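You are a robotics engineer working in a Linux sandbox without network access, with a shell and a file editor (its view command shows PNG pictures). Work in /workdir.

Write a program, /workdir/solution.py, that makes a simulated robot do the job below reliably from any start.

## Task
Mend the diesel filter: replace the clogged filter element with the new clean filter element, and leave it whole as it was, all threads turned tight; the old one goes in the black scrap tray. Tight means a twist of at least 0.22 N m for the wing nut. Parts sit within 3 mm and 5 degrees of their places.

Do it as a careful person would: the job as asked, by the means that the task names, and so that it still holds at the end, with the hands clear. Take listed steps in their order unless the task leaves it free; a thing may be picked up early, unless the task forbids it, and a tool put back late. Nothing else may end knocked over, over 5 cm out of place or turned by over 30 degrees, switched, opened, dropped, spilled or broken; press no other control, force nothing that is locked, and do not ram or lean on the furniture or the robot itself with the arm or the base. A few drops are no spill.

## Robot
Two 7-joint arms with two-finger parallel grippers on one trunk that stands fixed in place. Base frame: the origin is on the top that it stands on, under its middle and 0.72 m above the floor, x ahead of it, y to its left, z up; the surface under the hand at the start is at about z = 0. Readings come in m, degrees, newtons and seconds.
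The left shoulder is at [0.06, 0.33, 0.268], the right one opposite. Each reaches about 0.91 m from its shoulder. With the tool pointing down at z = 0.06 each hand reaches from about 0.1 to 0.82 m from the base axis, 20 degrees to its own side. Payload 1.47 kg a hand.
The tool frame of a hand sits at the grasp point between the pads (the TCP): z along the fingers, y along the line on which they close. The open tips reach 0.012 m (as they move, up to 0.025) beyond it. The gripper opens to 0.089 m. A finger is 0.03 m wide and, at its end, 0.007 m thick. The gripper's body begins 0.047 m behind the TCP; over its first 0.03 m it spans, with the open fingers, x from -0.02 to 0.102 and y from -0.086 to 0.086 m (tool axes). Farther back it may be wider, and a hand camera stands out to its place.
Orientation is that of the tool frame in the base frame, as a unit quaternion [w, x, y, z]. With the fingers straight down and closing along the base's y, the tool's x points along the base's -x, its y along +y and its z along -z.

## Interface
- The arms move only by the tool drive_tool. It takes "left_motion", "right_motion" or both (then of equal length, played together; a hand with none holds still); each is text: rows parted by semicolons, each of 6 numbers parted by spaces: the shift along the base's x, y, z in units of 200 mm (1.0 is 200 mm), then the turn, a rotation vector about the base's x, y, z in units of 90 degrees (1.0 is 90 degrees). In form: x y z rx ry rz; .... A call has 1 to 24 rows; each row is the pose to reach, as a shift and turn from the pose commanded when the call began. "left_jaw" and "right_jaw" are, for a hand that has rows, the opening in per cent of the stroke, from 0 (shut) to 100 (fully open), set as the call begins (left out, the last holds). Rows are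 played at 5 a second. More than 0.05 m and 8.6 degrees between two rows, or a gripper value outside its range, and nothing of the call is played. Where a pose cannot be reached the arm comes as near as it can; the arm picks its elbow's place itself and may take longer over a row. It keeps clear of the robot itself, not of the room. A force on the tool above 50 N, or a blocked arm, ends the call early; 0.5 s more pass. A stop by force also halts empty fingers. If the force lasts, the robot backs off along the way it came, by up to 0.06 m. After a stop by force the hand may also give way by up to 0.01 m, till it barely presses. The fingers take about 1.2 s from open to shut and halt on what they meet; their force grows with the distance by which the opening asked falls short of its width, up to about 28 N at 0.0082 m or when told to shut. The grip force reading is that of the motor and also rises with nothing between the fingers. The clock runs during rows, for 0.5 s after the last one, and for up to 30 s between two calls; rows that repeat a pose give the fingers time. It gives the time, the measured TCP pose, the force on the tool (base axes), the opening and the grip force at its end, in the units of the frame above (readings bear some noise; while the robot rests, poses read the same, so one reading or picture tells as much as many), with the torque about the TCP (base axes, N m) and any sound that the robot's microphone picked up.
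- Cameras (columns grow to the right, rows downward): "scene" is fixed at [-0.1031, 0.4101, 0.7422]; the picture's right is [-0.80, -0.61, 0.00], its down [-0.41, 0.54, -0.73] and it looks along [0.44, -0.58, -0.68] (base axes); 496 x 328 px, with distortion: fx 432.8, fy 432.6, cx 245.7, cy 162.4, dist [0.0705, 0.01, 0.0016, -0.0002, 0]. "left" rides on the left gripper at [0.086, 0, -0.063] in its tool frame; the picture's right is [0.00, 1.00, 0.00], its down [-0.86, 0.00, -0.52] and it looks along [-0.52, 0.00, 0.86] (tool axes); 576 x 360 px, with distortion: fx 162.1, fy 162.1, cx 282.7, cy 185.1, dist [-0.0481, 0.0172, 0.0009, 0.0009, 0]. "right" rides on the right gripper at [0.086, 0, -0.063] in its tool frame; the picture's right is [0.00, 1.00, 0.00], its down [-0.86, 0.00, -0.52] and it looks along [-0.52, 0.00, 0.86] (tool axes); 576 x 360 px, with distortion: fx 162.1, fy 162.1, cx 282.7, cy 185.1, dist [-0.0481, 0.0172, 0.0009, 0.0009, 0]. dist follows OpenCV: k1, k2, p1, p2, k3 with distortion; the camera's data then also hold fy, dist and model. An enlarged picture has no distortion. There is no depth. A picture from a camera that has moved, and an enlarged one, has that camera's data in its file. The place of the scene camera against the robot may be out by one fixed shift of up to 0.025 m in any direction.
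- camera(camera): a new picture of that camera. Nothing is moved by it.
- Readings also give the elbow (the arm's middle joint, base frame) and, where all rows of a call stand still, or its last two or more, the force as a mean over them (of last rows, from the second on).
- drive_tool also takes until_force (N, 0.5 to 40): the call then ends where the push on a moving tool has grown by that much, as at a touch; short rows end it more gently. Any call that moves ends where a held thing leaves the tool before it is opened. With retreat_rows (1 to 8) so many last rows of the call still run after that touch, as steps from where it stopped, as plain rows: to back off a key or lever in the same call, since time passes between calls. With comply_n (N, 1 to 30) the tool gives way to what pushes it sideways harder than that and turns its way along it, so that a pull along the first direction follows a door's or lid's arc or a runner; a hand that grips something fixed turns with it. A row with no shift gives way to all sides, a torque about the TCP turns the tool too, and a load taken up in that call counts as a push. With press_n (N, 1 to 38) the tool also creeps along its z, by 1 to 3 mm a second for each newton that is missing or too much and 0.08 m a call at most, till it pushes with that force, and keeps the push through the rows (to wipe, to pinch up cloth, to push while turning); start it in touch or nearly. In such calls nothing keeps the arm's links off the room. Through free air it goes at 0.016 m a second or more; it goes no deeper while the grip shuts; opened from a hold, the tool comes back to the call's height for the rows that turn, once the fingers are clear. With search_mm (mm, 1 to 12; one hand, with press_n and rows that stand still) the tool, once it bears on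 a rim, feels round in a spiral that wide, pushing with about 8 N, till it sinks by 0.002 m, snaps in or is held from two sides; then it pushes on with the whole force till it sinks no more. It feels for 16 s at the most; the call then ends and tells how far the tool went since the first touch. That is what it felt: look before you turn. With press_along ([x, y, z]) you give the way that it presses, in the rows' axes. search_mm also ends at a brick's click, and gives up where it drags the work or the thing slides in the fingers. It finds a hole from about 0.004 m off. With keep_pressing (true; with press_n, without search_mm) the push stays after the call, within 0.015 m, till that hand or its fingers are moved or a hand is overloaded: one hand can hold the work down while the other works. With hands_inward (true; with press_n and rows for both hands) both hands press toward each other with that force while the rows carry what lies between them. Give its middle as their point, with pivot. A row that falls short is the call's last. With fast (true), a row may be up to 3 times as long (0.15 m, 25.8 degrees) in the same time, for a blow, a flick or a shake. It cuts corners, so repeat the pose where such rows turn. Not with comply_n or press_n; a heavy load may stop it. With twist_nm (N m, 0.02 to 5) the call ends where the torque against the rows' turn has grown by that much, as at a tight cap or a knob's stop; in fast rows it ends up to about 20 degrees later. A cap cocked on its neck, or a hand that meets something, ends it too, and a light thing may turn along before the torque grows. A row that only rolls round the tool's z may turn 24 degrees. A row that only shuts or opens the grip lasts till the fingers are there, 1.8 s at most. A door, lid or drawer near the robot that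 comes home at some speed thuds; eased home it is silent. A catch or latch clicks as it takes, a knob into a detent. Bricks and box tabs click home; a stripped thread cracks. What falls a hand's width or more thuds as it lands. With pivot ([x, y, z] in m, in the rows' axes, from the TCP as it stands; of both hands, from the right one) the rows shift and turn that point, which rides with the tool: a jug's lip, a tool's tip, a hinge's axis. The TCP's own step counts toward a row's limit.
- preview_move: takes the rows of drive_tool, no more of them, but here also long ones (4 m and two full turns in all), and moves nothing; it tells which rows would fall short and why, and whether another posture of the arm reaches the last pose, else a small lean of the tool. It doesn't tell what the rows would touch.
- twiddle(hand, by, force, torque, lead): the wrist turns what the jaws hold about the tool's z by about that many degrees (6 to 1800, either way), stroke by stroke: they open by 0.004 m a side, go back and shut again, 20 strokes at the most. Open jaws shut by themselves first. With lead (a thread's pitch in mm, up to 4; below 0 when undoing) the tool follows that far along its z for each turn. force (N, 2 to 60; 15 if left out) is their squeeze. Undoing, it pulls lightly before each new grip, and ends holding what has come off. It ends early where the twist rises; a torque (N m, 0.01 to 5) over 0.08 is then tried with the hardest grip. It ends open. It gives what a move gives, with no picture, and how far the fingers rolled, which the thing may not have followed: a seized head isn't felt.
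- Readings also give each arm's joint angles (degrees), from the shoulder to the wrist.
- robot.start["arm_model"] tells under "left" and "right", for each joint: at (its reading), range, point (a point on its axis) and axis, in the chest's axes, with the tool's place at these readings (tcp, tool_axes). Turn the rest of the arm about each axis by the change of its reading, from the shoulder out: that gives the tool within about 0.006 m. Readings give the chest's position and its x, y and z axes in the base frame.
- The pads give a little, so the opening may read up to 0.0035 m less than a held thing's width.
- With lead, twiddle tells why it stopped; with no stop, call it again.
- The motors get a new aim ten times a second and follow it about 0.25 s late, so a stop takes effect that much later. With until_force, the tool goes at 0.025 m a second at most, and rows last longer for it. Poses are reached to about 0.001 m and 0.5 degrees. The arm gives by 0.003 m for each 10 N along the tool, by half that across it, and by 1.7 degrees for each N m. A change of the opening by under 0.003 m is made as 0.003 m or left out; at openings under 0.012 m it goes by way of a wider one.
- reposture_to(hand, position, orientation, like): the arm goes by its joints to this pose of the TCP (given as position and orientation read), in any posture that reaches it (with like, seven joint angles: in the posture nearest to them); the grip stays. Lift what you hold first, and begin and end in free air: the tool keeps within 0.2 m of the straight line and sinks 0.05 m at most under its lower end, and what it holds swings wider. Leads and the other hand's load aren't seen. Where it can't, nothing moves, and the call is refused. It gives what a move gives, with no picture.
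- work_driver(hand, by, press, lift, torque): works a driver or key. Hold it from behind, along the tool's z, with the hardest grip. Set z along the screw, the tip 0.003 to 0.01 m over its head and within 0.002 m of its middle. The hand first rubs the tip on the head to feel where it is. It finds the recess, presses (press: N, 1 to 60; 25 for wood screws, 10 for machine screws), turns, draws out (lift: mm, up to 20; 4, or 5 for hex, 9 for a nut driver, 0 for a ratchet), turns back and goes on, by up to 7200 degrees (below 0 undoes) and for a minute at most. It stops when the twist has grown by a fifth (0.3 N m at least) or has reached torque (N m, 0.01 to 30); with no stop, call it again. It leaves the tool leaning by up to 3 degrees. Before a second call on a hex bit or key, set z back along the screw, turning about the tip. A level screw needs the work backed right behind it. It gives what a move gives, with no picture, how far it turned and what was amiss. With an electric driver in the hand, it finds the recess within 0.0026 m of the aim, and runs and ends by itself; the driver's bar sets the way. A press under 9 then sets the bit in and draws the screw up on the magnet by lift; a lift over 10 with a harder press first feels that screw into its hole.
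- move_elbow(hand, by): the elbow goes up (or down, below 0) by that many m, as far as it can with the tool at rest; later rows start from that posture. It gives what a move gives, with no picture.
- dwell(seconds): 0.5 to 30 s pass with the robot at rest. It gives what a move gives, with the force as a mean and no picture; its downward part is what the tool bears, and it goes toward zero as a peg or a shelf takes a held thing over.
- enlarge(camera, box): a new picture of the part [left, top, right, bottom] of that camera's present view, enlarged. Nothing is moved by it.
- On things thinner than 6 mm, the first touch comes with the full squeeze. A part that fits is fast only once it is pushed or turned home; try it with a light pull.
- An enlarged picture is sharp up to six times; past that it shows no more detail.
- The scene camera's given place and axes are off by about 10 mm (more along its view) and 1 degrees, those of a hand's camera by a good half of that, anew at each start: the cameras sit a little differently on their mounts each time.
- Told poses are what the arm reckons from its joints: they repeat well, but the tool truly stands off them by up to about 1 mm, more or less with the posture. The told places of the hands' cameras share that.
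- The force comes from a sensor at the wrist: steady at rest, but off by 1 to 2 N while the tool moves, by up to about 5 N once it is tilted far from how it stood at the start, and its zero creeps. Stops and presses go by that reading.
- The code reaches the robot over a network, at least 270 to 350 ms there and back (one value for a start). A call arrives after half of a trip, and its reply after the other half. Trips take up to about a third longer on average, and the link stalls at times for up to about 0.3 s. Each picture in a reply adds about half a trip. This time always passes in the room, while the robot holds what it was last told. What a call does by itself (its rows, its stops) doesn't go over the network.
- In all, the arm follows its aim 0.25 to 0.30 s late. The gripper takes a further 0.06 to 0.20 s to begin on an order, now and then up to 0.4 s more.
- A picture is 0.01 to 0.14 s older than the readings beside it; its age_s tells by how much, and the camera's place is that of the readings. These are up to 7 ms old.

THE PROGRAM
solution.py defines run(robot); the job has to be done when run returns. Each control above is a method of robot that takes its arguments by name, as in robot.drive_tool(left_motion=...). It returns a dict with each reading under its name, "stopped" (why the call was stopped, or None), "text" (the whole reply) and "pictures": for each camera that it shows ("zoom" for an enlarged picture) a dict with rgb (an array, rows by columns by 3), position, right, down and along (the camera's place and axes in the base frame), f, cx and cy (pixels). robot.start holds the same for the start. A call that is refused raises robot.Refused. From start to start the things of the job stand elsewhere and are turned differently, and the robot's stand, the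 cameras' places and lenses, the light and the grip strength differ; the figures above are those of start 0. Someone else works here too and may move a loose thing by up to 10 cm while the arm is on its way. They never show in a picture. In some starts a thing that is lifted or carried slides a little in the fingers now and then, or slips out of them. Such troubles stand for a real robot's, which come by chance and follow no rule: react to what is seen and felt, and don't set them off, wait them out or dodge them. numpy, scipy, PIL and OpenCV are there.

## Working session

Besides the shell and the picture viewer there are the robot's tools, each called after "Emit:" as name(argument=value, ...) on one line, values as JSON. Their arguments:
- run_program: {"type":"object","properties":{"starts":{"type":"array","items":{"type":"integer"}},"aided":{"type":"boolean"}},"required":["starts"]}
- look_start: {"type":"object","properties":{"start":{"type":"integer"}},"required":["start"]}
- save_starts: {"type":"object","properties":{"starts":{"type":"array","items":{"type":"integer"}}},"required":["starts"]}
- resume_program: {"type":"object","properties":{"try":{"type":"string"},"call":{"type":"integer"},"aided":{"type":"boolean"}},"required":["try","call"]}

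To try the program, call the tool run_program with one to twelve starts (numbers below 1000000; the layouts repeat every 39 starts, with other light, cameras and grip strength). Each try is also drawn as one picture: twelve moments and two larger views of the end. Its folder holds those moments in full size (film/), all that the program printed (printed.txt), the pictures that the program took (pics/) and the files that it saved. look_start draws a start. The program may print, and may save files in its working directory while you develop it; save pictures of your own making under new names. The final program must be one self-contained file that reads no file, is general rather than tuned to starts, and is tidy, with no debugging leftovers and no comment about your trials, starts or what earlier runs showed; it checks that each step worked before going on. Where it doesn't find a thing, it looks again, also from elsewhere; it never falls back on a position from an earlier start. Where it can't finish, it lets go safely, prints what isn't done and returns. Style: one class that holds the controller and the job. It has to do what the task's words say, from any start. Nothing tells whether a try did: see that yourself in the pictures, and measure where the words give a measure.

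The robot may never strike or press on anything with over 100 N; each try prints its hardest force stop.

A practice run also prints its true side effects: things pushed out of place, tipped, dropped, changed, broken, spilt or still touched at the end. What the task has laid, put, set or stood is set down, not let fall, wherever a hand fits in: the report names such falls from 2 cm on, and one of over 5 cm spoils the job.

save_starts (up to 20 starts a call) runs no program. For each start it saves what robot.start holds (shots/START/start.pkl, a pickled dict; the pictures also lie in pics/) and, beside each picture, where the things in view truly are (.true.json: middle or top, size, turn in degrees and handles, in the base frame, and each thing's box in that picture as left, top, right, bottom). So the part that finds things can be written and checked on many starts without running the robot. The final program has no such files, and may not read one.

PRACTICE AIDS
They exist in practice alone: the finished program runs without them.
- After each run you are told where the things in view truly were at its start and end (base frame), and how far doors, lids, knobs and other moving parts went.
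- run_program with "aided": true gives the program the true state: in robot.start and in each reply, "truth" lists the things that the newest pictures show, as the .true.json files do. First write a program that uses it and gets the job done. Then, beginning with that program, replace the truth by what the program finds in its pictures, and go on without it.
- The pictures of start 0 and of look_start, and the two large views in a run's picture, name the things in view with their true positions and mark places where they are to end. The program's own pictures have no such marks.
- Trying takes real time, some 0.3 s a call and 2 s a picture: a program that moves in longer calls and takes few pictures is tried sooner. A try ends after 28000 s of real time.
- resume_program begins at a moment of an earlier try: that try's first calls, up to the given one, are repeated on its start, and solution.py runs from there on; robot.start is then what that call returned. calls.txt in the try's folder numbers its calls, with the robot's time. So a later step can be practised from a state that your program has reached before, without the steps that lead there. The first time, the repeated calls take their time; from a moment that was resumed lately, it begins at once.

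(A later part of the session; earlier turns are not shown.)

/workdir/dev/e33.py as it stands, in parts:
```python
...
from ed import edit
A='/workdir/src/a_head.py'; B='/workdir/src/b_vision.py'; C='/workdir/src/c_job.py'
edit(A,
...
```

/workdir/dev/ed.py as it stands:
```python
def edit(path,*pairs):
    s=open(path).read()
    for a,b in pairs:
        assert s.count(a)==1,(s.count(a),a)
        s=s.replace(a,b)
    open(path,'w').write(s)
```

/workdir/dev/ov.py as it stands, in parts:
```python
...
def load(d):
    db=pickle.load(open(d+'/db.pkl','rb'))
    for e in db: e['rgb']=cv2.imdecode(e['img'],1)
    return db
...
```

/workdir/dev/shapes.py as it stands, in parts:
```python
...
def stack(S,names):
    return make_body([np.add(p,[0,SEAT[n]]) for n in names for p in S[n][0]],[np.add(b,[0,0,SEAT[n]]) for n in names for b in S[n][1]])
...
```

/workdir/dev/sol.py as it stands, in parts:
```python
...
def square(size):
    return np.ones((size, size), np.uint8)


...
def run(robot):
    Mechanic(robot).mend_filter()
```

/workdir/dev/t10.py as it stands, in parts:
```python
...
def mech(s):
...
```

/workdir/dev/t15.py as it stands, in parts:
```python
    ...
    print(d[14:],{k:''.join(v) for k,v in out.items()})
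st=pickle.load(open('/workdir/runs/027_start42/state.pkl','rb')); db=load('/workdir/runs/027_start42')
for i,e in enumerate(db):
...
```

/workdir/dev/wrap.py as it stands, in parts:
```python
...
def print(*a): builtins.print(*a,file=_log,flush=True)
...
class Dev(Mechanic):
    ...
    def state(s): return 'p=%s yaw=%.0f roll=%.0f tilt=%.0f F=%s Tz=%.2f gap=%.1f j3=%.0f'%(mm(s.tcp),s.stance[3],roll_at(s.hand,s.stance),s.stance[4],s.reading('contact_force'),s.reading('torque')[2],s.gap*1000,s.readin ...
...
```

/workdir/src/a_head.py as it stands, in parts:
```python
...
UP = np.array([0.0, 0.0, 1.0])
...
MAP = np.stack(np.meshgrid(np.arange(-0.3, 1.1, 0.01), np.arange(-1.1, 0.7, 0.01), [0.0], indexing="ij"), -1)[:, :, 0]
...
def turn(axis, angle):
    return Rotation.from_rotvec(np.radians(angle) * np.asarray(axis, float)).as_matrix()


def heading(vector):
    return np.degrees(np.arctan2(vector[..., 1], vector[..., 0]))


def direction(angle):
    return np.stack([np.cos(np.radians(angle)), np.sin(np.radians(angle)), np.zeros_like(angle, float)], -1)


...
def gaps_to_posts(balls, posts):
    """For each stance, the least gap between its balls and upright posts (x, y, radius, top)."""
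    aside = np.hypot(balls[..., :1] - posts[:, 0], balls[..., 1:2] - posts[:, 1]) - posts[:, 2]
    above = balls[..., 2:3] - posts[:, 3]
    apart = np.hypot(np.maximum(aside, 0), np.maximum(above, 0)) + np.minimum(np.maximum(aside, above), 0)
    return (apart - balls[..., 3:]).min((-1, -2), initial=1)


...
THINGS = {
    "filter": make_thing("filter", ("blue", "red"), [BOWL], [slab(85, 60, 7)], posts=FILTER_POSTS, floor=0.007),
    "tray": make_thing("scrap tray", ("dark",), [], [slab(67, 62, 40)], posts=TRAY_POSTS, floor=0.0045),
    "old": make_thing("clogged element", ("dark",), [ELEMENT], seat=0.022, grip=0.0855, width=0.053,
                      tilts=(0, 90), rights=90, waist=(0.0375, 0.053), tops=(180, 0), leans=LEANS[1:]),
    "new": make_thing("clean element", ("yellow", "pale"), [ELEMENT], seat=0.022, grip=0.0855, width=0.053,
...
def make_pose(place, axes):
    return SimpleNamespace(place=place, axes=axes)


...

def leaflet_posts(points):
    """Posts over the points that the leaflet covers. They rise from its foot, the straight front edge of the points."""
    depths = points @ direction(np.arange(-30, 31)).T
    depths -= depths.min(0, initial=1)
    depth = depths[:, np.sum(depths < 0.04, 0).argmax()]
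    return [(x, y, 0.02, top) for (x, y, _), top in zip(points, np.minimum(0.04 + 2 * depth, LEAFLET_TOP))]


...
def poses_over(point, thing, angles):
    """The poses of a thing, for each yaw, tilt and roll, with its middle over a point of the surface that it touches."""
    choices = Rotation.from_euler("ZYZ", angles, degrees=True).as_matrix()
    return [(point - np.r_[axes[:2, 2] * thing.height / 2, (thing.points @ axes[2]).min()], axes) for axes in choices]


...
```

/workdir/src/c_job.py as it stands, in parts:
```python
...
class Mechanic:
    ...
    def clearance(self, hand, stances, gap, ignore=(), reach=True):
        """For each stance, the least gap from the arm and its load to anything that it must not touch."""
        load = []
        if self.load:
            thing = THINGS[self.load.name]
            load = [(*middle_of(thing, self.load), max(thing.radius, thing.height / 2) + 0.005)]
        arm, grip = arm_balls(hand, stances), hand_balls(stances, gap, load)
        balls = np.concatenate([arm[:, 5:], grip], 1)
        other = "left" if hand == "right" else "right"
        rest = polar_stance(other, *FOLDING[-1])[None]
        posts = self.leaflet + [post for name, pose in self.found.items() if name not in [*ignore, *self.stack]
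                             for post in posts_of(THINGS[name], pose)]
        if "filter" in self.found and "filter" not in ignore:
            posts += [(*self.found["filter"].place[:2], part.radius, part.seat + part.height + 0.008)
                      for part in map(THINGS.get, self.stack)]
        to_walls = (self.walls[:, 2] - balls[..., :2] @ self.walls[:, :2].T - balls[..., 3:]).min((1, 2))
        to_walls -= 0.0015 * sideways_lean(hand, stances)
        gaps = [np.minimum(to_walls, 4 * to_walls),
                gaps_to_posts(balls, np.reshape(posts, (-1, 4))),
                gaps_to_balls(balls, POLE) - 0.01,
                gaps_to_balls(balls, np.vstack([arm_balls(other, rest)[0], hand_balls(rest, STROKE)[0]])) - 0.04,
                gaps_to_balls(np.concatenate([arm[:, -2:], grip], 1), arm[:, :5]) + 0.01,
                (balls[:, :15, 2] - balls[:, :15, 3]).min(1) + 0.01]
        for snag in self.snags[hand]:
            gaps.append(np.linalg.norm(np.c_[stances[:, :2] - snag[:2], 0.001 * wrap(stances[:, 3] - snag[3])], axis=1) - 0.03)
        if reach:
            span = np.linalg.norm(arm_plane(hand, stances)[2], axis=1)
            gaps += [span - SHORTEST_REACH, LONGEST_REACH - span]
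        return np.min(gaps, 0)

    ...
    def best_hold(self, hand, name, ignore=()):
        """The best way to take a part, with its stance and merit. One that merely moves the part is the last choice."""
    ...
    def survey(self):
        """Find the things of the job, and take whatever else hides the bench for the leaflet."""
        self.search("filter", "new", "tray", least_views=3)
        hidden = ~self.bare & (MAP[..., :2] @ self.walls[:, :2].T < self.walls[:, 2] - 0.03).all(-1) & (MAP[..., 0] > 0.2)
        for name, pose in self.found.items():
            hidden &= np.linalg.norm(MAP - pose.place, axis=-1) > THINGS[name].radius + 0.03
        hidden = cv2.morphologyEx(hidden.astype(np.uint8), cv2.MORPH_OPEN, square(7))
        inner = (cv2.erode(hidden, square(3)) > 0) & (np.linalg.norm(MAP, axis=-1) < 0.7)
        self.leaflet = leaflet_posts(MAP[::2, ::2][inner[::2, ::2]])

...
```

```bash
cd /workdir && cat /tmp/a.py; cat dev/t10.py dev/t17.py; cat dev/wrap.py; cat dev/build.py; cat dev/h_lost.py; cat dev/sum.sh
```

```text
import sys,glob,json,time; sys.path.insert(0,'/workdir/dev')
from t10 import *
for d in sorted(glob.glob('/workdir/runs/02[07]_*')):
    st=pickle.load(open(d+'/state.pkl','rb')); s=int(d.split('start')[1])%39
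    m,th=mech(s)
    if 'leaflet' not in th: continue
    L=th['leaflet']; A=turn(UP,L['yaw']+90)
    posts=np.array(leaflet_posts(np.array([(x,y,0) for x,y,_,_ in st['tall']]).reshape(-1,3)))
    # true panel points
    u,v=np.meshgrid(np.linspace(0,1,12),np.linspace(-0.21,0.21,15)); P=np.stack([-0.0965+0.134*u,v,0.265*u],-1).reshape(-1,3)@A.T+np.r_[L['centre'][:2],0]
    P=P[np.hypot(P[:,0],P[:,1])<0.68]
    g=gaps_to_posts(np.c_[P,0*P[:,0]][:,None],posts)
    print(d[14:],len(posts),'panel outside model by mm: max %.0f, median %.0f'%(g.max()*1000,np.median(g)*1000),P[g.argmax()])
    if '42' in d:
        m.leaflet=[tuple(p) for p in posts]; m.walls=st['walls']; m.found={k:st['found'][k] for k in('filter','tray','old')}
        m.found['nut']=make_pose(*poses_over(np.array([0.528,-0.043,0]),THINGS['nut'],[(0,61,90)])[0]); t=time.time()
        h=m.best_hold('right','nut'); print('   ',h.purpose,h.stance,h.merit,h.cost,time.time()-t)
import sys,json,pickle; sys.path.insert(0,'/workdir/dev')
from sol import *
np.set_printoptions(precision=3,suppress=True,linewidth=200)
class R:
    Refused=Exception
def mech(s):
    th={}
    for c in ('scene','left','right'):
        for t in json.load(open(f'/workdir/shots/{s}/pics/000_{c}.true.json'))['things']: th[t['name']]=t
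    r=R(); r.start=pickle.load(open(f'/workdir/shots/{s}/start.pkl','rb'))
    m=Mechanic(r)
    for v in m.lenses.values(): m.bare|=bare_bench(v,MAP)
    m.walls=find_walls(m.bare)
    for k,n in (('filter','filter bowl'),('new','clean filter element'),('tray','black scrap tray')):
        if n in th: m.found[k]=make_pose(np.r_[th[n]['centre'][:2],0],turn(UP,th[n]['yaw']))
    return m,th
if __name__=='__main__':
  for s in range(39):
    m,th=mech(s)
    out='%2d new %s'%(s,m.found['new'].place[:2] if 'new' in m.found else None)
    for h in SIDES:
        out+=' | '+h[0]
        if 'filter' in m.found: out+=' stud %3.0f nut %3.0f'%(1000*m.easiest(h,m.stud_stances('new'),0.073,['filter'])[1],1000*m.stroke_middle(h)[1])
        if 'tray' in m.found: out+=' tray %4.0f'%(1000*m.room_at_tray(h))
        if 'new' in m.found:
            st,w=grasps(THINGS['new'],m.found['new']); b,me=m.easiest(h,st,w+0.025,['new']); b0,me0=m.easiest(h,st[:36],w+0.025,['new'])
            out+=' new0 %4.0f new %4.0f roll %4.0f tilt %3.0f'%(me0*1000,me*1000,roll_at(h,b),b[4])
    print(out)
import sys; sys.path.insert(0,'/workdir/dev')
from t10 import *
for s in range(39):
    m,th=mech(s)
    out='%2d'%s
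    for h in SIDES:
        out+=' | '+h[0]
        if 'filter' in m.found: out+=' stud %4.0f nut %4.0f'%(1000*m.room_at_stud(h,'new'),1000*m.room_at_stud(h,'nut'))
        if 'tray' in m.found: out+=' tray %4.0f'%(1000*m.room_at_tray(h,'old'))
        if 'new' in m.found:
            b=m.best_hold(h,'new')
            out+=' new %7s %5.0f roll %4.0f tilt %3.0f'%(b.purpose,b.merit*1000,roll_at(h,b.stance),b.stance[4])
    print(out)


# ======== dev wrapper
import builtins, pickle, traceback, time
np.set_printoptions(precision=1, suppress=True, linewidth=250)
_log=open('log.txt','w')
def print(*a): builtins.print(*a,file=_log,flush=True)
NM={'filter':'filter bowl','tray':'black scrap tray','nut':'wing nut','lid':'filter lid','cup':'brass clamp cup','new':'clean filter element','old':'clogged filter element'}
OPT={}
#OPT#
def mm(v): return str(np.round(np.array(v,float)*1000,1).tolist()).replace(', ',' ')
class Dev(Mechanic):
    def __init__(s,robot):
        super().__init__(robot); s.truth={}; s.db=[]; s.depth=0; s.n=0; s.tag=''; s.take(robot.start); s.dropped=set(); s.wmin=(9,); s.dmax=(0,)
    def take(s,r):
        for t in r.get('truth') or []: s.truth[t['name']]=t
    def say(s,*a): print('%4.0f #%d'%(s.readings['clock'],s.n),' '*s.depth+' '.join(str(x) for x in a))
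    def call(s,control,**k):
        try: r=super().call(control,**k)
        except RuntimeError as e: s.say('REFUSED',control,e); raise
        s.n+=1; s.take(r)
        for key,v in r.items():
            if key in('text','pictures','truth','clock','stopped','arm_model','taken') or key.startswith(('chest','stopped')) or 'times;' in key or 'hardest press' in key or 'stops so far' in key or 'allow a turn' in key: continue
            if key.split('_',1)[-1] in('position','orientation','contact_force','torque','finger_gap','grip_force','joint angles','elbow','mean force'): continue
            if control!='move_elbow': s.say('KEY',key,v)
        if r.get('stopped') and 'asked' not in r['stopped']: s.say('STOP',r['stopped'][:150])
        if len(s.walls) and control!='enlarge':
            e=s.reading('elbow'); w=(s.walls[:,2]-s.walls[:,:2]@e[:2]).min(); dev=np.linalg.norm(e-arm_balls(s.hand,s.stance[None])[0,6,:3])
            if s.readings['clock']>25:
                if w<s.wmin[0]: s.wmin=(round(w,3),s.hand,s.tag,s.n)
                if dev>s.dmax[0]: s.dmax=(round(dev,3),s.hand,s.tag,s.n)
        if control=='move_elbow': s.say('elbow',s.reading('joint angles'))
        return r
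    def state(s): return 'p=%s yaw=%.0f roll=%.0f tilt=%.0f F=%s Tz=%.2f gap=%.1f j3=%.0f'%(mm(s.tcp),s.stance[3],roll_at(s.hand,s.stance),s.stance[4],s.reading('contact_force'),s.reading('torque')[2],s.gap*1000,s.reading('joint angles')[2])
    def err(s,name,pose):
        t=s.truth.get(NM[name])
        if not t or 'centre' not in t: return ''
        return 'err=%s tilt=%s'%(mm(middle_of(THINGS[name],pose)-t['centre']),t['tilt'])
    def look(s,point=None,size=0):
        v=super().look(point,size); v.idx=len(s.db)
        if OPT.get('db',1):
            d={k:x for k,x in v.picture.items() if k!='rgb'}; d.update(tag=s.tag,img=cv2.imencode('.jpg' if OPT.get('jpg') else '.png',v.picture['rgb'])[1],pose=(v.tcp,v.tool),gap=v.gap,truth=dict(s.truth),t=s.readings['clock'],mount=v.mount,stack=list(s.stack),fits=[],hand=s.hand); s.db.append(d)
        return v
    def convincing(s,view,name,fit,least=0.32):
        ok=super().convincing(view,name,fit,least)
        if s.db: s.db[view.idx]['fits'].append((name,fit.place.copy(),fit.axes.copy(),fit.score,ok))
        s.say('  fit[%d]'%view.idx,name,'ok' if ok else 'NO','s=%.2f c=%.2f'%(fit.score,colour_share(view,THINGS[name],fit)),mm(fit.place),'y%.0f t%.0f'%(heading(fit.axes[:,0]),np.degrees(np.arccos(np.clip(fit.axes[2,2],-1,1)))),s.err(name,fit))
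        return ok
    def easiest(s,hand,*a,**k):
        r=super().easiest(hand,*a,**k)
        if s.tag in('set_in_tray','set_aside'): s.say('  easiest',hand,mm(r[0][:3]),'roll %.0f tilt %.0f merit %.0f'%(roll_at(hand,r[0]),r[0][4],r[1]*1000))
        return r
    def best_hold(s,hand,name,ignore=()):
        h=super().best_hold(hand,name,ignore)
        if s.tag=='pick_up': s.say('  hold',h.purpose,mm(h.stance[:3]),'roll %.0f tilt %.0f release %.0f merit %.1f'%(roll_at(hand,h.stance),h.stance[4],h.release,h.merit*1000))
        return h
    def feel(s,stance,force=3,step=0.003):
        r=super().feel(stance,force,step); s.say('  feel',force,'to z %.1f'%(stance[2]*1000),'TOUCH' if r else 'free',s.state()); return r
    def twist(s):
        r=super().twist(); s.say('  twist %.2f'%r,s.state()); return r
    def wind(s,angle,step,**k):
        r=super().wind(angle,step,**k); s.say('  wind %.0f'%angle,r,s.state()); return r
    def shut_on(s,*w):
        try: super().shut_on(*w)
        finally: s.say('  shut',s.state())
    def see_load(s,**k):
        super().see_load(**k); s.say('  load',mm(s.load.place))
    def choose_hand(s,name,room_at=None):
        s.say('choose',name,{h:(round(1000*s.room_at_stud(h,name)),round(1000*s.room_at_tray(h,name))) for h in SIDES} if 'tray' in s.found else ''); super().choose_hand(name,room_at)
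    def calibrate_camera(s):
        super().calibrate_camera(); s.say('  mount',mm(s.mounts[s.hand]-s.lenses[s.hand].mount),'score %.2f'%s.found['filter'].score,s.err('filter',s.found['filter']))
    def swing_to(s,st):
        super().swing_to(st)
        if s.readings['clock']>40 and s.tag!='use': s.say('  swung',s.state(),s.reading('joint angles'))
#HOOKS#
def _trace(name):
    f=getattr(Dev,name)
    def g(s,*a,**k):
        s.say(name,*[x for x in a if isinstance(x,str)]); s.depth+=1; old,s.tag=s.tag,name
        try: return f(s,*a,**k)
        except RuntimeError as e:
            if not getattr(e,'told',0): s.say('FAIL',name,e,s.state()); e.told=1
            raise
        finally: s.depth-=1; s.tag=old
    setattr(Dev,name,g)
for _n in 'get_ready survey use recognise calibrate_camera take_off put_on tighten_nut unscrew_nut lift_from_stud fetch pick_up set_down set_aside set_in_tray slip_on_stud back_off leave'.split(): _trace(_n)
def run(robot):
    t0=time.time(); d=Dev(robot)
    try: (getattr(d,OPT['main']) if 'main' in OPT else d.mend_filter)()
    except Exception: print(traceback.format_exc())
    print('END real %.0f cpu %.0f'%(time.time()-t0,time.process_time()),'elbow-wall',*d.wmin,'elbow-dev',*d.dmax)
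    pickle.dump(d.db,open('db.pkl','wb')); pickle.dump({k:getattr(d,k) for k in('walls','bare','leaflet','found','mounts')},open('state.pkl','wb'))
import sys
# usage: build.py final | dev [opt-python] [hooks-file]
parts=[open('/workdir/src/%s.py'%n).read().rstrip('\n')+'\n' for n in('a_head','b_vision','c_job')]
src='\n\n'.join(parts)
open('/workdir/dev/sol.py','w').write(src)
if sys.argv[1]=='dev':
    w=open('/workdir/dev/wrap.py').read()
    if len(sys.argv)>2: w=w.replace('#OPT#','OPT.update(%s)'%sys.argv[2])
    if len(sys.argv)>3: w=w.replace('#HOOKS#',open(sys.argv[3]).read())
    src+=w
compile(src,'solution.py','exec')
open('/workdir/solution.py','w').write(src)
    def test(s):
        s.hand='right'; s.stack=['new','cup','lid']; s.scrapped=True
        s.walls=np.array(OPT['walls']); s.mounts={'right':np.array(OPT['mount'])}
        s.bare=cv2.imdecode(np.frombuffer(bytes.fromhex(OPT['bare']),np.uint8),0)>0
        s.found={k:SimpleNamespace(place=np.array(p),axes=np.array(a),score=0.6) for k,(p,a) in OPT['found'].items()}
        s.survey()
        s.attempt(s.tighten_nut); s.leave()
_init=Dev.__init__
def _i(s,robot):
    st=dict(robot.start); pics={}
    for h in SIDES: r=robot.camera(camera=h); pics[h]=r['pictures'][h]
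    st.update(robot.dwell(seconds=0.5)); st['pictures']=pics
    class R:
        def __getattr__(_,k): return st if k=='start' else getattr(robot,k)
    _init(s,R()); s.search0=s.search
    def srch(*n,least_views=0):
        if not least_views: s.search0(*n)
    s.search=srch
Dev.__init__=_i
# summary of a batch: sum.sh 016
for d in /workdir/runs/$1_*; do echo "== $(basename $d)"; grep -E "FAIL|STOP|KEY|REFUSED|POSTURE| NO |Giving|Trying|Traceback|Error|END|The filter|could not|twist" $d/log.txt | grep -vE "recognise|${2:-zzzz}" | cut -c1-${3:-200}; done
```

```bash
cd /workdir && python3 dev/build.py final && cat > /tmp/a.py <<'E'
import sys,glob,json,time; sys.path.insert(0,'/workdir/dev')
from t10 import *
for s in range(39):
    m,th=mech(s)
    L=th.get('leaflet')
    print(s,'walls',np.round(heading(m.walls[:,:2])),np.round(m.walls[:,2],2),'leaflet',L and (np.round(L['centre'],2),L['yaw']), 'new',m.found['new'].place[:2] if 'new' in m.found else None,'filter',m.found['filter'].place[:2] if 'filter' in m.found else None,'tray',m.found['tray'].place[:2] if 'tray' in m.found else None)
E
python3 /tmp/a.py
```

```text
0 walls [  0. -90.] [0.79 0.62] leaflet (array([ 0.63, -0.09,  0.13]), -88.0) new [0.344 0.205] filter [0.197 0.002] tray [ 0.273 -0.27 ]
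1 walls [ 45. -45.] [0.56 0.99] leaflet (array([ 0.51, -0.02,  0.13]), -29.0) new [ 0.052 -0.139] filter [ 0.332 -0.25 ] tray [ 0.483 -0.424]
2 walls [  0. -90.] [0.7  0.83] leaflet (array([ 0.51, -0.28,  0.13]), -104.0) new [0.088 0.077] filter [ 0.135 -0.161] tray [ 0.258 -0.456]
3 walls [  0. -90.] [0.8  0.63] leaflet (array([ 0.62, -0.  ,  0.13]), -75.0) new [0.286 0.177] filter [ 0.196 -0.031] tray [ 0.249 -0.294]
4 walls [  0. -90.] [0.81 0.64] leaflet (array([0.63, 0.04, 0.13]), -106.0) new [0.347 0.088] filter [0.162 0.014] tray [ 0.369 -0.241]
5 walls [  1. -89.] [0.8  0.74] leaflet (array([ 0.59, -0.13,  0.13]), -76.0) new [0.215 0.03 ] filter [ 0.196 -0.139] tray [ 0.319 -0.341]
6 walls [  0. -90.] [0.81 0.82] leaflet (array([ 0.56, -0.1 ,  0.13]), -108.0) new [ 0.176 -0.02 ] filter [ 0.24  -0.246] tray [ 0.265 -0.462]
7 walls [  0. -90.] [0.79 0.83] leaflet (array([ 0.58, -0.31,  0.13]), -106.0) new [0.196 0.006] filter [ 0.236 -0.167] tray [ 0.325 -0.495]
8 walls [  0. -90.] [0.79 0.52] leaflet (array([0.59, 0.02, 0.13]), -109.0) new [0.37  0.116] filter [0.195 0.075] tray [ 0.222 -0.18 ]
9 walls [  0. -90.] [0.66 0.58] leaflet (array([0.49, 0.14, 0.13]), -80.0) new [0.095 0.185] filter [0.177 0.005] tray None
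10 walls [  0. -90.] [0.69 0.61] leaflet (array([ 0.55, -0.13,  0.13]), -93.0) new [0.267 0.15 ] filter [ 0.178 -0.041] tray [ 0.23  -0.233]
11 walls [  1. -89.] [0.71 0.67] leaflet (array([ 0.56, -0.1 ,  0.13]), -89.0) new [0.161 0.148] filter [ 0.212 -0.012] tray [ 0.241 -0.246]
12 walls [ 45. -45.] [0.56 1.  ] leaflet (array([ 0.5 , -0.05,  0.13]), -48.0) new [ 0.102 -0.019] filter [ 0.165 -0.179] tray [ 0.329 -0.362]
13 walls [ 46. -44.] [0.54 0.99] leaflet (array([ 0.53, -0.01,  0.13]), -25.0) new [ 0.347 -0.135] filter [ 0.229 -0.253] tray [ 0.467 -0.313]
14 walls [  1. -89.] [0.75 0.59] leaflet (array([ 0.55, -0.02,  0.13]), -77.0) new [0.187 0.334] filter [0.277 0.112] tray None
15 walls [  0. -90.] [0.82 0.66] leaflet (array([0.57, 0.08, 0.13]), -96.0) new [0.335 0.15 ] filter [ 0.171 -0.006] tray [ 0.254 -0.297]
16 walls [  0. -90.] [0.75 0.84] leaflet (array([ 0.63, -0.32,  0.13]), -95.0) new [ 0.221 -0.08 ] filter [ 0.291 -0.255] tray [ 0.236 -0.474]
17 walls [  0. -90.] [0.8  0.83] leaflet (array([ 0.61, -0.12,  0.13]), -81.0) new [ 0.302 -0.233] filter [ 0.148 -0.15 ] tray [ 0.278 -0.417]
18 walls [  0. -90.] [0.76 0.56] leaflet (array([ 0.52, -0.08,  0.13]), -108.0) new [0.224 0.304] filter [0.203 0.105] tray [ 0.174 -0.114]
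19 walls [ 46. -44.] [0.55 0.99] leaflet (array([ 0.56, -0.04,  0.13]), -65.0) new [ 0.269 -0.06 ] filter [ 0.252 -0.278] tray [ 0.448 -0.471]
20 walls [  0. -90.] [0.76 0.78] leaflet (array([ 0.58, -0.1 ,  0.13]), -76.0) new [0.167 0.046] filter [ 0.283 -0.2  ] tray [ 0.234 -0.411]
21 walls [  0. -90.] [0.71 0.64] leaflet (array([ 0.52, -0.1 ,  0.13]), -73.0) new [0.199 0.153] filter [ 0.181 -0.02 ] tray [ 0.252 -0.232]
22 walls [  0. -90.] [0.7  0.67] leaflet (array([ 0.52, -0.04,  0.13]), -111.0) new [0.138 0.195] filter [ 0.162 -0.008] tray [ 0.198 -0.22 ]
23 walls [ 45. -45.] [0.56 1.02] leaflet (array([0.51, 0.01, 0.13]), -34.0) new [ 0.209 -0.241] filter [ 0.327 -0.162] tray [ 0.377 -0.48 ]
24 walls [  0. -90.] [0.75 0.58] leaflet (array([0.5 , 0.11, 0.13]), -72.0) new [0.219 0.327] filter [0.219 0.043] tray [ 0.164 -0.153]
25 walls [  0. -90.] [0.81 0.84] leaflet None new [0.147 0.006] filter [ 0.224 -0.175] tray [ 0.235 -0.391]
26 walls [ -1. -91.] [0.79 0.53] leaflet (array([0.66, 0.1 , 0.13]), -93.0) new [0.404 0.101] filter [0.17  0.161] tray [ 0.17  -0.063]
27 walls [  0. -90.] [0.64 0.57] leaflet (array([0.5 , 0.13, 0.13]), -89.0) new [0.215 0.264] filter [0.222 0.057] tray None
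28 walls [ 44. -46.] [0.57 0.98] leaflet (array([ 0.57, -0.05,  0.13]), -35.0) new [ 0.095 -0.048] filter [ 0.364 -0.197] tray [ 0.297 -0.403]
29 walls [  0. -90.] [0.8  0.66] leaflet (array([ 0.69, -0.12,  0.13]), -89.0) new [0.406 0.138] filter [0.221 0.056] tray None
30 walls [  0. -90.] [0.71 0.64] leaflet (array([ 0.51, -0.07,  0.13]), -75.0) new [0.045 0.125] filter [0.206 0.011] tray [ 0.254 -0.271]
31 walls [  0. -90.] [0.75 0.67] leaflet (array([ 0.53, -0.15,  0.13]), -106.0) new [0.11  0.129] filter [ 0.192 -0.072] tray [ 0.257 -0.304]
32 walls [  1. -89.] [0.75 0.59] leaflet (array([ 0.59, -0.09,  0.13]), -99.0) new [0.29  0.338] filter [0.196 0.085] tray None
33 walls [  0. -90.] [0.65 0.58] leaflet (array([ 0.51, -0.09,  0.13]), -84.0) new [0.202 0.232] filter [0.187 0.046] tray [ 0.196 -0.168]
34 walls [ 44. -46.] [0.54 1.01] leaflet (array([ 0.54, -0.06,  0.13]), -50.0) new [0.258 0.038] filter [ 0.328 -0.187] tray [ 0.433 -0.387]
35 walls [  0. -90.] [0.82 0.64] leaflet (array([ 0.57, -0.04,  0.13]), -107.0) new [0.256 0.238] filter [0.234 0.049] tray [ 0.198 -0.203]
36 walls [ 45. -45.] [0.6  0.83] leaflet (array([0.56, 0.14, 0.13]), -45.0) new [0.171 0.045] filter [ 0.26  -0.084] tray [ 0.369 -0.273]
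37 walls [  0. -90.] [0.76 0.79] leaflet (array([ 0.53, -0.16,  0.13]), -91.0) new [0.191 0.049] filter [ 0.204 -0.149] tray [ 0.224 -0.369]
38 walls [ -1. -91.] [0.71 0.68] leaflet (array([ 0.5 , -0.03,  0.13]), -87.0) new [0.194 0.156] filter [ 0.178 -0.032] tray [ 0.245 -0.286]
```

```bash
cd /workdir && python3 - <<'E'
import sys; sys.path.insert(0,'dev')
from ed import edit
edit('src/a_head.py',
('''def leaflet_posts(points):
    """Posts over the points that the leaflet covers. They rise from its foot, the straight front edge of the points."""
    depths = points @ direction(np.arange(-30, 31)).T
''','''def leaflet_posts(points, wall):
    """Posts over the points that the leaflet covers. It leans toward the wall, so they rise from its foot, the
    straight front edge of the points."""
    depths = points @ direction(heading(wall) + np.arange(-30, 31)).T
'''))
edit('src/c_job.py',
('self.leaflet = leaflet_posts(MAP[::2, ::2][inner[::2, ::2]])','self.leaflet = leaflet_posts(MAP[::2, ::2][inner[::2, ::2]], self.walls[0])'),
('''        posts = self.leaflet + [post for name, pose in self.found.items() if name not in [*ignore, *self.stack]
                             for post''','''        posts = self.leaflet + [post for name, pose in self.found.items() if name not in [*ignore, *self.stack]
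                                for post'''))
E
python3 dev/build.py final && cat > /tmp/a.py <<'E'
import sys,glob,json,time; sys.path.insert(0,'/workdir/dev')
from t10 import *
ims=[]
for d in sorted(glob.glob('/workdir/runs/02[01457]_*')):
    try: st=pickle.load(open(d+'/state.pkl','rb'))
    except Exception: continue
    s=int(d.split('start')[1])%39
    m,th=mech(s)
    if 'leaflet' not in th or 'tall' not in st: continue
    L=th['leaflet']; A=turn(UP,L['yaw']+90)
    posts=np.array(leaflet_posts(np.array([(x,y,0) for x,y,_,_ in st['tall']]).reshape(-1,3),st['walls'][0])).reshape(-1,4)
    u,v=np.meshgrid(np.linspace(0,1,12),np.linspace(-0.21,0.21,15)); P=np.stack([-0.0965+0.134*u,v,0.265*u],-1).reshape(-1,3)@A.T+np.r_[L['centre'][:2],0]
    P=P[np.hypot(P[:,0],P[:,1])<0.68]
    if not len(P): print(d[14:],'far'); continue
    g=gaps_to_posts(np.c_[P,0*P[:,0]][:,None],posts)
    print(d[14:],len(posts),'panel outside model by mm: max %.0f, median %.0f'%(g.max()*1000,np.median(g)*1000),P[g.argmax()])
    if '027_start42' in d:
        m.leaflet=[tuple(p) for p in posts]; m.walls=st['walls']; m.found={k:st['found'][k] for k in('filter','tray','old')}
        m.found['nut']=make_pose(*poses_over(np.array([0.528,-0.043,0]),THINGS['nut'],[(0,61,90)])[0]); t=time.time()
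        h=m.best_hold('right','nut'); print('   ',h.purpose,h.stance,h.merit,h.cost,time.time()-t)
E
python3 /tmp/a.py
```

```text
020_start1 200 panel outside model by mm: max 20, median -8 [ 0.281 -0.004  0.   ]
020_start12 232 panel outside model by mm: max 34, median -5 [ 0.569 -0.274  0.   ]
020_start14 203 panel outside model by mm: max 27, median -6 [ 0.504 -0.244  0.   ]
020_start18 0 panel outside model by mm: max 1000, median 1000 [ 0.366 -0.245  0.   ]
020_start2 310 panel outside model by mm: max 16, median -11 [ 0.368 -0.455  0.   ]
020_start22 223 panel outside model by mm: max 29, median -10 [ 0.48  -0.248  0.265]
020_start23 210 panel outside model by mm: max 35, median -5 [0.286 0.05  0.   ]
020_start24 283 panel outside model by mm: max 21, median -8 [ 0.469 -0.12   0.   ]
020_start26 110 panel outside model by mm: max 20, median -5 [ 0.55  -0.107  0.   ]
020_start27 164 panel outside model by mm: max 23, median -6 [0.402 0.339 0.   ]
020_start33 171 panel outside model by mm: max 34, median -7 [ 0.436 -0.308  0.   ]
020_start9 231 panel outside model by mm: max 22, median -9 [ 0.427 -0.08   0.   ]
021_start14 199 panel outside model by mm: max 27, median -6 [ 0.504 -0.244  0.   ]
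021_start18 227 panel outside model by mm: max 22, median -7 [0.496 0.155 0.   ]
021_start20 280 panel outside model by mm: max 23, median -10 [0.438 0.083 0.   ]
021_start24 283 panel outside model by mm: max 21, median -8 [ 0.469 -0.12   0.   ]
021_start26 111 panel outside model by mm: max 20, median -5 [ 0.55  -0.107  0.   ]
021_start27 166 panel outside model by mm: max 23, median -7 [0.402 0.339 0.   ]
021_start29 70 panel outside model by mm: max 24, median -11 [0.592 0.093 0.   ]
021_start32 171 panel outside model by mm: max 23, median -5 [0.528 0.129 0.   ]
021_start34 193 panel outside model by mm: max 30, median -4 [0.33  0.034 0.   ]
021_start35 198 panel outside model by mm: max 31, median -9 [ 0.531 -0.253  0.241]
021_start38 297 panel outside model by mm: max 25, median -10 [0.398 0.175 0.   ]
021_start8 186 panel outside model by mm: max 32, median -7 [ 0.428 -0.143  0.   ]
024_start0 139 panel outside model by mm: max 15, median -11 [0.528 0.115 0.   ]
024_start10 199 panel outside model by mm: max 17, median -11 [ 0.444 -0.333  0.   ]
024_start11 203 panel outside model by mm: max 20, median -9 [ 0.462 -0.313  0.   ]
024_start15 205 panel outside model by mm: max 16, median -10 [ 0.538 -0.129  0.169]
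024_start16 181 panel outside model by mm: max 29, median -10 [ 0.551 -0.1    0.   ]
024_start21 225 panel outside model by mm: max 26, median -5 [ 0.486 -0.324  0.   ]
024_start29 70 panel outside model by mm: max 24, median -11 [0.592 0.093 0.   ]
024_start3 153 panel outside model by mm: max 27, median -10 [0.475 0.174 0.   ]
024_start4 134 panel outside model by mm: max 30, median -10 [ 0.608 -0.174  0.265]
024_start5 225 panel outside model by mm: max 24, median -10 [ 0.543 -0.361  0.   ]
024_start7 227 panel outside model by mm: max 28, median -11 [ 0.432 -0.486  0.   ]
024_start8 155 panel outside model by mm: max 32, median -7 [ 0.428 -0.143  0.   ]
025_start0 138 panel outside model by mm: max 15, median -11 [0.528 0.115 0.   ]
025_start11 203 panel outside model by mm: max 20, median -10 [ 0.462 -0.313  0.   ]
025_start15 204 panel outside model by mm: max 16, median -10 [ 0.538 -0.129  0.169]
025_start16 188 panel outside model by mm: max 29, median -10 [ 0.551 -0.1    0.   ]
025_start19 172 panel outside model by mm: max 34, median -4 [ 0.564 -0.272  0.   ]
025_start21 225 panel outside model by mm: max 26, median -5 [ 0.486 -0.324  0.   ]
025_start29 70 panel outside model by mm: max 24, median -11 [0.592 0.093 0.   ]
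025_start3 153 panel outside model by mm: max 27, median -10 [0.475 0.174 0.   ]
025_start4 132 panel outside model by mm: max 33, median -10 [ 0.596 -0.171  0.241]
025_start5 225 panel outside model by mm: max 24, median -10 [ 0.543 -0.361  0.   ]
025_start7 224 panel outside model by mm: max 28, median -11 [ 0.432 -0.486  0.   ]
025_start8 186 panel outside model by mm: max 32, median -7 [ 0.428 -0.143  0.   ]
027_start39 137 panel outside model by mm: max 15, median -11 [0.528 0.115 0.   ]
027_start42 150 panel outside model by mm: max 27, median -10 [0.475 0.174 0.   ]
    moving [  0.523  -0.043   0.036   0.    -20.   ] -0.017023427455108674 0.007299999999999999 0.5408036708831787
027_start43 144 panel outside model by mm: max 32, median -10 [ 0.608 -0.174  0.265]
027_start44 225 panel outside model by mm: max 19, median -11 [0.442 0.046 0.   ]
027_start45 319 panel outside model by mm: max 20, median -11 [ 0.402 -0.272  0.   ]
027_start46 218 panel outside model by mm: max 28, median -11 [ 0.432 -0.486  0.   ]
027_start47 183 panel outside model by mm: max 32, median -8 [ 0.428 -0.143  0.   ]
027_start49 180 panel outside model by mm: max 29, median -10 [ 0.444 -0.333  0.   ]
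027_start57 230 panel outside model by mm: max 22, median -8 [ 0.366 -0.245  0.   ]
027_start61 233 panel outside model by mm: max 29, median -10 [ 0.48  -0.248  0.265]
027_start63 269 panel outside model by mm: max 21, median -6 [ 0.469 -0.12   0.   ]
027_start72 179 panel outside model by mm: max 17, median -9 [ 0.436 -0.308  0.   ]
```

```bash
cd /workdir && cat > /tmp/b.py <<'E'
import sys,glob,json,time; sys.path.insert(0,'/workdir/dev')
from t10 import *
res={}
for d in sorted(glob.glob('/workdir/runs/02[157]_*')):
    try: st=pickle.load(open(d+'/state.pkl','rb'))
    except Exception: continue
    s=int(d.split('start')[1])%39
    m,th=mech(s)
    if 'leaflet' not in th or 'tall' not in st: continue
    L=th['leaflet']; A=turn(UP,L['yaw']+90)
    u,v=np.meshgrid(np.linspace(0,1,12),np.linspace(-0.21,0.21,15)); P=np.stack([-0.0965+0.134*u,v,0.265*u],-1).reshape(-1,3)@A.T+np.r_[L['centre'][:2],0]
    P=P[np.hypot(P[:,0],P[:,1])<0.66]
    F=np.stack([np.full(15,-0.0965-0.04),np.linspace(-0.21,0.21,15),np.zeros(15)],-1)@A.T+np.r_[L['centre'][:2],0]
    walls=st['walls']
    hidden = ~st['bare'] & (MAP[..., :2] @ walls[:, :2].T < walls[:, 2] - 0.03).all(-1) & (MAP[..., 0] > 0.2)
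    for name, pose in m.found.items():
        hidden &= np.linalg.norm(MAP - pose.place, axis=-1) > THINGS[name].radius + 0.03
    if 'tray' not in m.found: hidden &= np.linalg.norm(MAP - st['found']['tray'].place, axis=-1) > THINGS['tray'].radius + 0.03
    hidden=hidden.astype(np.uint8)
    core = cv2.morphologyEx(hidden, cv2.MORPH_OPEN, square(7))
    for var in 'abc':
        if var=='a': inner=cv2.erode(core,square(3))>0; r=0.02
        if var=='b': inner=(hidden&cv2.dilate(core,square(5)))>0; r=0.014
        if var=='c': inner=(hidden&cv2.dilate(core,square(7)))>0; r=0.014
        inner&=np.linalg.norm(MAP, axis=-1) < 0.7
        posts=np.array(leaflet_posts(MAP[::2, ::2][inner[::2, ::2]],walls[0])).reshape(-1,4); posts[:,2]=r
        g=gaps_to_posts(np.c_[P,0*P[:,0]][:,None],posts); f=gaps_to_posts(np.c_[F,0*F[:,0]][:,None],posts)
        res.setdefault(var,[]).append((g.max()*1000,40-f.min()*1000,len(posts)))
for k,v in res.items(): print(k,np.round(np.array(v).T).astype(int))
E
python3 /tmp/b.py
```

```text
a [[ 27  22  23  21  20  23  24  23  30  31  25  32  15  20  16  29  34  26  24  27  69  55  28  32  15  27  32  19  20  28  32  29  22  29  21  17]
 [  0   1  -1   6  10   4  -1  -2  -4  -6  -2   4   2   1   6   5  -2   1  -1   0   2 -21   3   4   2  -2   4   4   5   3   5   4   6   3  -1   7]
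 [199 227 280 283 111 166  70 171 193 198 297 186 138 203 204 188 172 225  70 151 121 193 224 186 137 146 144 225 319 218 183 180 230 233 269 179]]
b [[ 15   6  18   8  12   9   2  10  17  16  18   8  12  12  13  10  20   9   2  14  47  48  14   8  10  11  18   7   7  14   8   8   7  18   8  10]
 [  5   9   3  16   5   2  13   4   9   0   4   8   7  -4  10   9   4   8  13   8   9  -9   9   8   9   5  12   7  12  11  12   9  13  12   5  11]
 [229 265 324 319 126 198  97 191 229 229 347 211 158 236 229 217 202 262  97 175 142 223 264 211 163 172 172 258 364 258 208 211 265 295 297 220]]
c [[ 15   6  18   8  12   9   2  10   8  16  18   8  12  12  13  10  20   9   2  14  47  48  14   8  10  11  18   7   7  14   8   8   7  18   8  10]
 [  5   9   3  16   5   2  13   4   9   0   4   8   7  -4  10   9   4   8  13   8   9  -9   9   8   9   5  12   7  12  11  12   9  13  12   5  11]
 [229 265 324 319 126 198  97 191 230 229 347 211 158 236 229 217 202 262  97 175 142 223 264 211 163 172 172 259 364 258 208 212 265 295 297 222]]
```

```bash
cd /workdir && python3 - <<'E'
import sys; sys.path.insert(0,'dev')
from ed import edit
edit('src/a_head.py',
('return [(x, y, 0.02, top) for','return [(x, y, 0.012, top) for'))
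edit('src/c_job.py',
('''        hidden = cv2.morphologyEx(hidden.astype(np.uint8), cv2.MORPH_OPEN, square(7))
        inner = (cv2.erode(hidden, square(3)) > 0) & (np.linalg.norm(MAP, axis=-1) < 0.7)
        self.leaflet = leaflet_posts(MAP[::2, ::2][inner[::2, ::2]], self.walls[0])''',
'''        broad = cv2.dilate(cv2.erode(hidden.astype(np.uint8), square(7)), square(11)) > 0
        hidden &= broad & (np.linalg.norm(MAP, axis=-1) < 0.7)
        self.leaflet = leaflet_posts(MAP[::2, ::2][hidden[::2, ::2]], self.walls[0])'''))
E
python3 dev/build.py final && python3 dev/t17.py; cat runs/029_start42/log.txt | cut -c1-200 | tail -60
```

```text
 0 | r stud   35 nut   35 tray   35 new fitting    35 roll    4 tilt   0 | l stud   35 nut   35 tray   35 new fitting    35 roll   -2 tilt   0
 1 | r stud   35 nut   35 tray   35 new  moving    -1 roll   91 tilt -33 | l stud   35 nut   35 tray -135 new fitting    30 roll   43 tilt   0
 2 | r stud    4 nut   35 tray   35 new fitting    35 roll   23 tilt   0 | l stud  -12 nut  -25 tray  -84 new fitting    35 roll -127 tilt   0
 3 | r stud   35 nut   35 tray   18 new fitting    35 roll    2 tilt   0 | l stud   35 nut   35 tray   29 new fitting    35 roll    2 tilt   0
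 4 | r stud   35 nut   35 tray   35 new fitting    35 roll    1 tilt   0 | l stud   35 nut   35 tray   35 new fitting    35 roll    5 tilt   0
 5 | r stud   35 nut   35 tray   35 new fitting    35 roll   -4 tilt   0 | l stud   26 nut   17 tray    4 new fitting    35 roll   -4 tilt   0
 6 | r stud   15 nut   35 tray   35 new fitting    35 roll   22 tilt   0 | l stud   -1 nut  -13 tray  -93 new fitting    35 roll   -9 tilt   0
 7 | r stud   35 nut   35 tray   35 new fitting    35 roll    3 tilt   0 | l stud   30 nut   20 tray -136 new fitting    35 roll   -2 tilt   0
 8 | r stud   35 nut   35 tray -116 new fitting    35 roll   -2 tilt   0 | l stud   35 nut   35 tray   35 new fitting    35 roll   -2 tilt   0
 9 | r stud   35 nut   35 new  moving   -11 roll  145 tilt -20 | l stud   35 nut   35 new  moving    -1 roll  135 tilt  33
10 | r stud   35 nut   35 tray   24 new fitting    35 roll    3 tilt   0 | l stud   35 nut   35 tray   25 new fitting    35 roll    5 tilt   0
11 | r stud   35 nut   35 tray   25 new fitting    15 roll   -3 tilt   0 | l stud   35 nut   35 tray   33 new fitting    12 roll   -2 tilt   0
12 | r stud    3 nut   35 tray   35 new fitting    21 roll  102 tilt   0 | l stud  -19 nut  -33 tray  -17 new fitting    21 roll  -63 tilt   0
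13 | r stud    5 nut   35 tray   35 new fitting    35 roll    2 tilt   0 | l stud  -12 nut  -25 tray  -39 new fitting    35 roll   -0 tilt   0
14 | r stud   35 nut   35 new  moving   -33 roll   78 tilt -33 | l stud   35 nut   35 new  moving    -0 roll    2 tilt -33
15 | r stud   35 nut   35 tray   24 new fitting    35 roll   -2 tilt   0 | l stud   35 nut   35 tray   33 new fitting    35 roll    5 tilt   0
16 | r stud   35 nut   35 tray   35 new fitting    35 roll    4 tilt   0 | l stud   35 nut   34 tray -101 new fitting    35 roll   -2 tilt   0
17 | r stud   16 nut   35 tray   35 new fitting    35 roll   -2 tilt   0 | l stud    0 nut  -12 tray  -50 new fitting    35 roll   -1 tilt   0
18 | r stud   35 nut   35 tray   14 new  moving    -4 roll   75 tilt -33 | l stud   35 nut   35 tray   35 new  moving    -0 roll    1 tilt -20
19 | r stud   15 nut   35 tray   35 new fitting    35 roll   -5 tilt   0 | l stud    7 nut   -6 tray -165 new fitting    35 roll    1 tilt   0
20 | r stud   35 nut   35 tray   19 new fitting    35 roll   -2 tilt   0 | l stud   35 nut   35 tray  -33 new fitting    35 roll   35 tilt   0
21 | r stud   35 nut   35 tray   35 new fitting    26 roll    4 tilt   0 | l stud   35 nut   35 tray   35 new fitting    27 roll   -2 tilt   0
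22 | r stud   35 nut   35 tray    7 new  moving   -15 roll    2 tilt  33 | l stud   35 nut   35 tray    7 new  moving    -0 roll  -10 tilt -20
23 | r stud   35 nut   35 tray   35 new  moving    -2 roll   92 tilt  33 | l stud   35 nut   35 tray -140 new  moving    -7 roll  -74 tilt -20
24 | r stud   35 nut   35 tray   -3 new  moving    -7 roll   85 tilt -33 | l stud   35 nut   35 tray   31 new  moving    -0 roll   -1 tilt -20
25 | r stud   35 nut   35 tray   10 new fitting    35 roll   39 tilt   0 | l stud   17 nut    6 tray  -14 new fitting    35 roll  -51 tilt   0
26 | r stud   -3 nut  -15 tray   21 new fitting    35 roll    3 tilt   0 | l stud   17 nut   35 tray   35 new fitting    35 roll   -2 tilt   0
27 | r stud   35 nut   35 new  moving    -6 roll   55 tilt -33 | l stud   35 nut   35 new  moving    -0 roll   -3 tilt -20
28 | r stud   35 nut   35 tray   35 new fitting    27 roll  117 tilt   0 | l stud   35 nut   35 tray  -43 new fitting    27 roll  -41 tilt   0
29 | r stud   35 nut   35 new fitting    35 roll   -3 tilt   0 | l stud   35 nut   35 new fitting    35 roll    4 tilt   0
30 | r stud   35 nut   35 tray   32 new fitting    27 roll  -37 tilt   0 | l stud   35 nut   35 tray   35 new fitting    10 roll  -23 tilt   0
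31 | r stud   35 nut   35 tray   28 new fitting    26 roll   15 tilt   0 | l stud   35 nut   35 tray   27 new fitting    11 roll    5 tilt   0
32 | r stud   35 nut   35 new  moving    -0 roll  121 tilt -20 | l stud   35 nut   35 new fitting    32 roll   -4 tilt   0
33 | r stud   35 nut   35 tray   13 new  moving    -7 roll   84 tilt -33 | l stud   35 nut   35 tray   35 new  moving    -0 roll   15 tilt -20
34 | r stud   35 nut   35 tray   35 new fitting    35 roll    2 tilt   0 | l stud   35 nut   35 tray  -87 new fitting    35 roll    4 tilt   0
35 | r stud   35 nut   35 tray   17 new fitting    25 roll   -0 tilt   0 | l stud   35 nut   35 tray   16 new fitting    20 roll    4 tilt   0
36 | r stud   35 nut   35 tray   35 new fitting    35 roll   -1 tilt   0 | l stud   35 nut   35 tray   35 new fitting    35 roll   36 tilt   0
37 | r stud   35 nut   35 tray   -2 new fitting    35 roll    5 tilt   0 | l stud   23 nut   12 tray   -4 new fitting    35 roll   -1 tilt   0
38 | r stud   35 nut   35 tray   21 new fitting    22 roll   -4 tilt   0 | l stud   35 nut   35 tray   31 new fitting    22 roll   -1 tilt   0
1074 #103     FAIL pick_up the open fingers have met something p=[531.6 -44.3 43.3] yaw=-150 roll=1 tilt=33 F=[0.7 0.2 0.3] Tz=0.01 gap=70.0 j3=-10
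Trying again: the open fingers have met something.
1074 #103 back_off
1081 #106    swung p=[532.1 -43.5 205.8] yaw=-150 roll=1 tilt=-0 F=[ 0.3  0.3 -0.1] Tz=0.00 gap=88.7 j3=-1 [32.3 16.7 -1.2 99.3  0.3 64.   1. ]
1081 #106 tighten_nut
1081 #106  put_on nut
1081 #106   choose nut {'right': (35, 0), 'left': (35, 7)}
1081 #106   use right
1081 #106   fetch nut
1081 #106    pick_up nut
1081 #106       hold moving [540.4 -42.1 36.1] roll -149 tilt -20 release -20 merit -31.0
1101 #111       fit[38] nut NO s=0.14 c=0.78 [532.1 -41.1 0.0] y65 t0 err=[-1.9 -0.1 2.5] tilt=87
1101 #111       fit[38] nut ok s=0.42 c=0.78 [523.1 -37.6 9.0] y76 t90 err=[0.2 0.5 -0.0] tilt=87
1101 #111       fit[38] nut NO s=0.20 c=1.01 [540.1 -30.7 14.1] y106 t123 err=[15.4 12.8 -1.2] tilt=87
1101 #111       fit[38] nut NO s=0.12 c=0.47 [521.7 -38.2 23.0] y-62 t180 err=[-12.3 2.8 2.5] tilt=87
1101 #111       fit[38] nut NO s=0.43 c=0.78 [523.2 -37.5 8.6] y76 t88 err=[0.3 0.5 -0.1] tilt=87
1101 #111       fit[38] nut ok s=0.32 c=0.77 [521.4 -37.1 8.6] y79 t77 err=[-1.9 0.6 2.2] tilt=87
1113 #113       feel 3 to z 36.3 TOUCH p=[538.2 -41.6 52.2] yaw=-0 roll=-149 tilt=-20 F=[ 0.3  0.3 -0.2] Tz=-0.02 gap=70.0 j3=4
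1113 #113     FAIL pick_up the open fingers have met something p=[538.2 -41.6 52.2] yaw=-0 roll=-149 tilt=-20 F=[ 0.3  0.3 -0.2] Tz=-0.02 gap=70.0 j3=4
Traceback (most recent call last):
  File "solution.py", line 1614, in run
    try: (getattr(d,OPT['main']) if 'main' in OPT else d.mend_filter)()
         ~~~~~~~~~~~~~~~~~~~~~~~~~~~~~~~~~~~~~~~~~~~~~~~~~~~~~~~~~~~~^^
  File "solution.py", line 1587, in test
    s.attempt(s.tighten_nut); s.leave()
    ~~~~~~~~~^^^^^^^^^^^^^^^
  File "solution.py", line 1474, in attempt
    return step(*arguments)
  File "solution.py", line 1605, in g
    try: return f(s,*a,**k)
                ~^^^^^^^^^^
  File "solution.py", line 1385, in tighten_nut
    self.put_on("nut")
    ~~~~~~~~~~~^^^^^^^
  File "solution.py", line 1605, in g
    try: return f(s,*a,**k)
                ~^^^^^^^^^^
  File "solution.py", line 1443, in put_on
    self.fetch(name)
    ~~~~~~~~~~^^^^^^
  File "solution.py", line 1605, in g
    try: return f(s,*a,**k)
                ~^^^^^^^^^^
  File "solution.py", line 1236, in fetch
    self.pick_up(name)
    ~~~~~~~~~~~~^^^^^^
  File "solution.py", line 1605, in g
    try: return f(s,*a,**k)
                ~^^^^^^^^^^
  File "solution.py", line 1221, in pick_up
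    if self.take_as_planned(name, planned):
       ~~~~~~~~~~~~~~~~~~~~^^^^^^^^^^^^^^^
  File "solution.py", line 1209, in take_as_planned
    self.grip_at(hold.stances[turns.argmin()], hold.width, hold.purpose)
    ~~~~~~~~~~~~^^^^^^^^^^^^^^^^^^^^^^^^^^^^^^^^^^^^^^^^^^^^^^^^^^^^^^^^
  File "solution.py", line 1168, in grip_at
    raise RuntimeError("the open fingers have met something")
RuntimeError: the open fingers have met something

END real 571 cpu 267 elbow-wall 0.217 right put_on 1 elbow-dev 0.07 right put_on 32
```

```bash
cd /workdir && cat > dev/mk_lost.py <<'E'
import sys,pickle,subprocess; sys.path.insert(0,'/workdir/dev')
import numpy as np, cv2
st=pickle.load(open('/workdir/runs/027_start42/state.pkl','rb'))
opt=dict(main='test',jpg=1,walls=st['walls'].tolist(),mount=st['mounts']['right'].tolist(),bare=cv2.imencode('.png',st['bare'].astype(np.uint8)*255)[1].tobytes().hex(),
 found={k:(v.place.tolist(),v.axes.tolist()) for k,v in st['found'].items() if k!='nut'})
print({k:v for k,v in opt['found'].items()})
subprocess.run(['python3','/workdir/dev/build.py','dev',repr(opt),'/workdir/dev/h_lost.py'])
E
python3 dev/mk_lost.py
```

```text
{'tray': ([0.24829932170407085, -0.29584208013844077, 0.0], [[-0.08156525846971206, -0.9966680032040603, 0.0], [0.9966680032040603, -0.08156525846971205, 0.0], [0.0, 0.0, 0.9999999999999999]]), 'old': ([0.26726743911807277, -0.27478872036583285, 0.0045], [[0.9996931330256217, 0.02477175370087193, 0.0], [-0.02477175370087193, 0.9996931330256217, 0.0], [0.0, 0.0, 0.9999999999999999]]), 'filter': ([0.19576636607290193, -0.031050152574874826, 0.0], [[0.7679117815136759, -0.6405556149254285, 0.0], [0.6405556149254281, 0.767911781513676, 0.0], [0.0, 0.0, 0.9999999999999996]])}
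```

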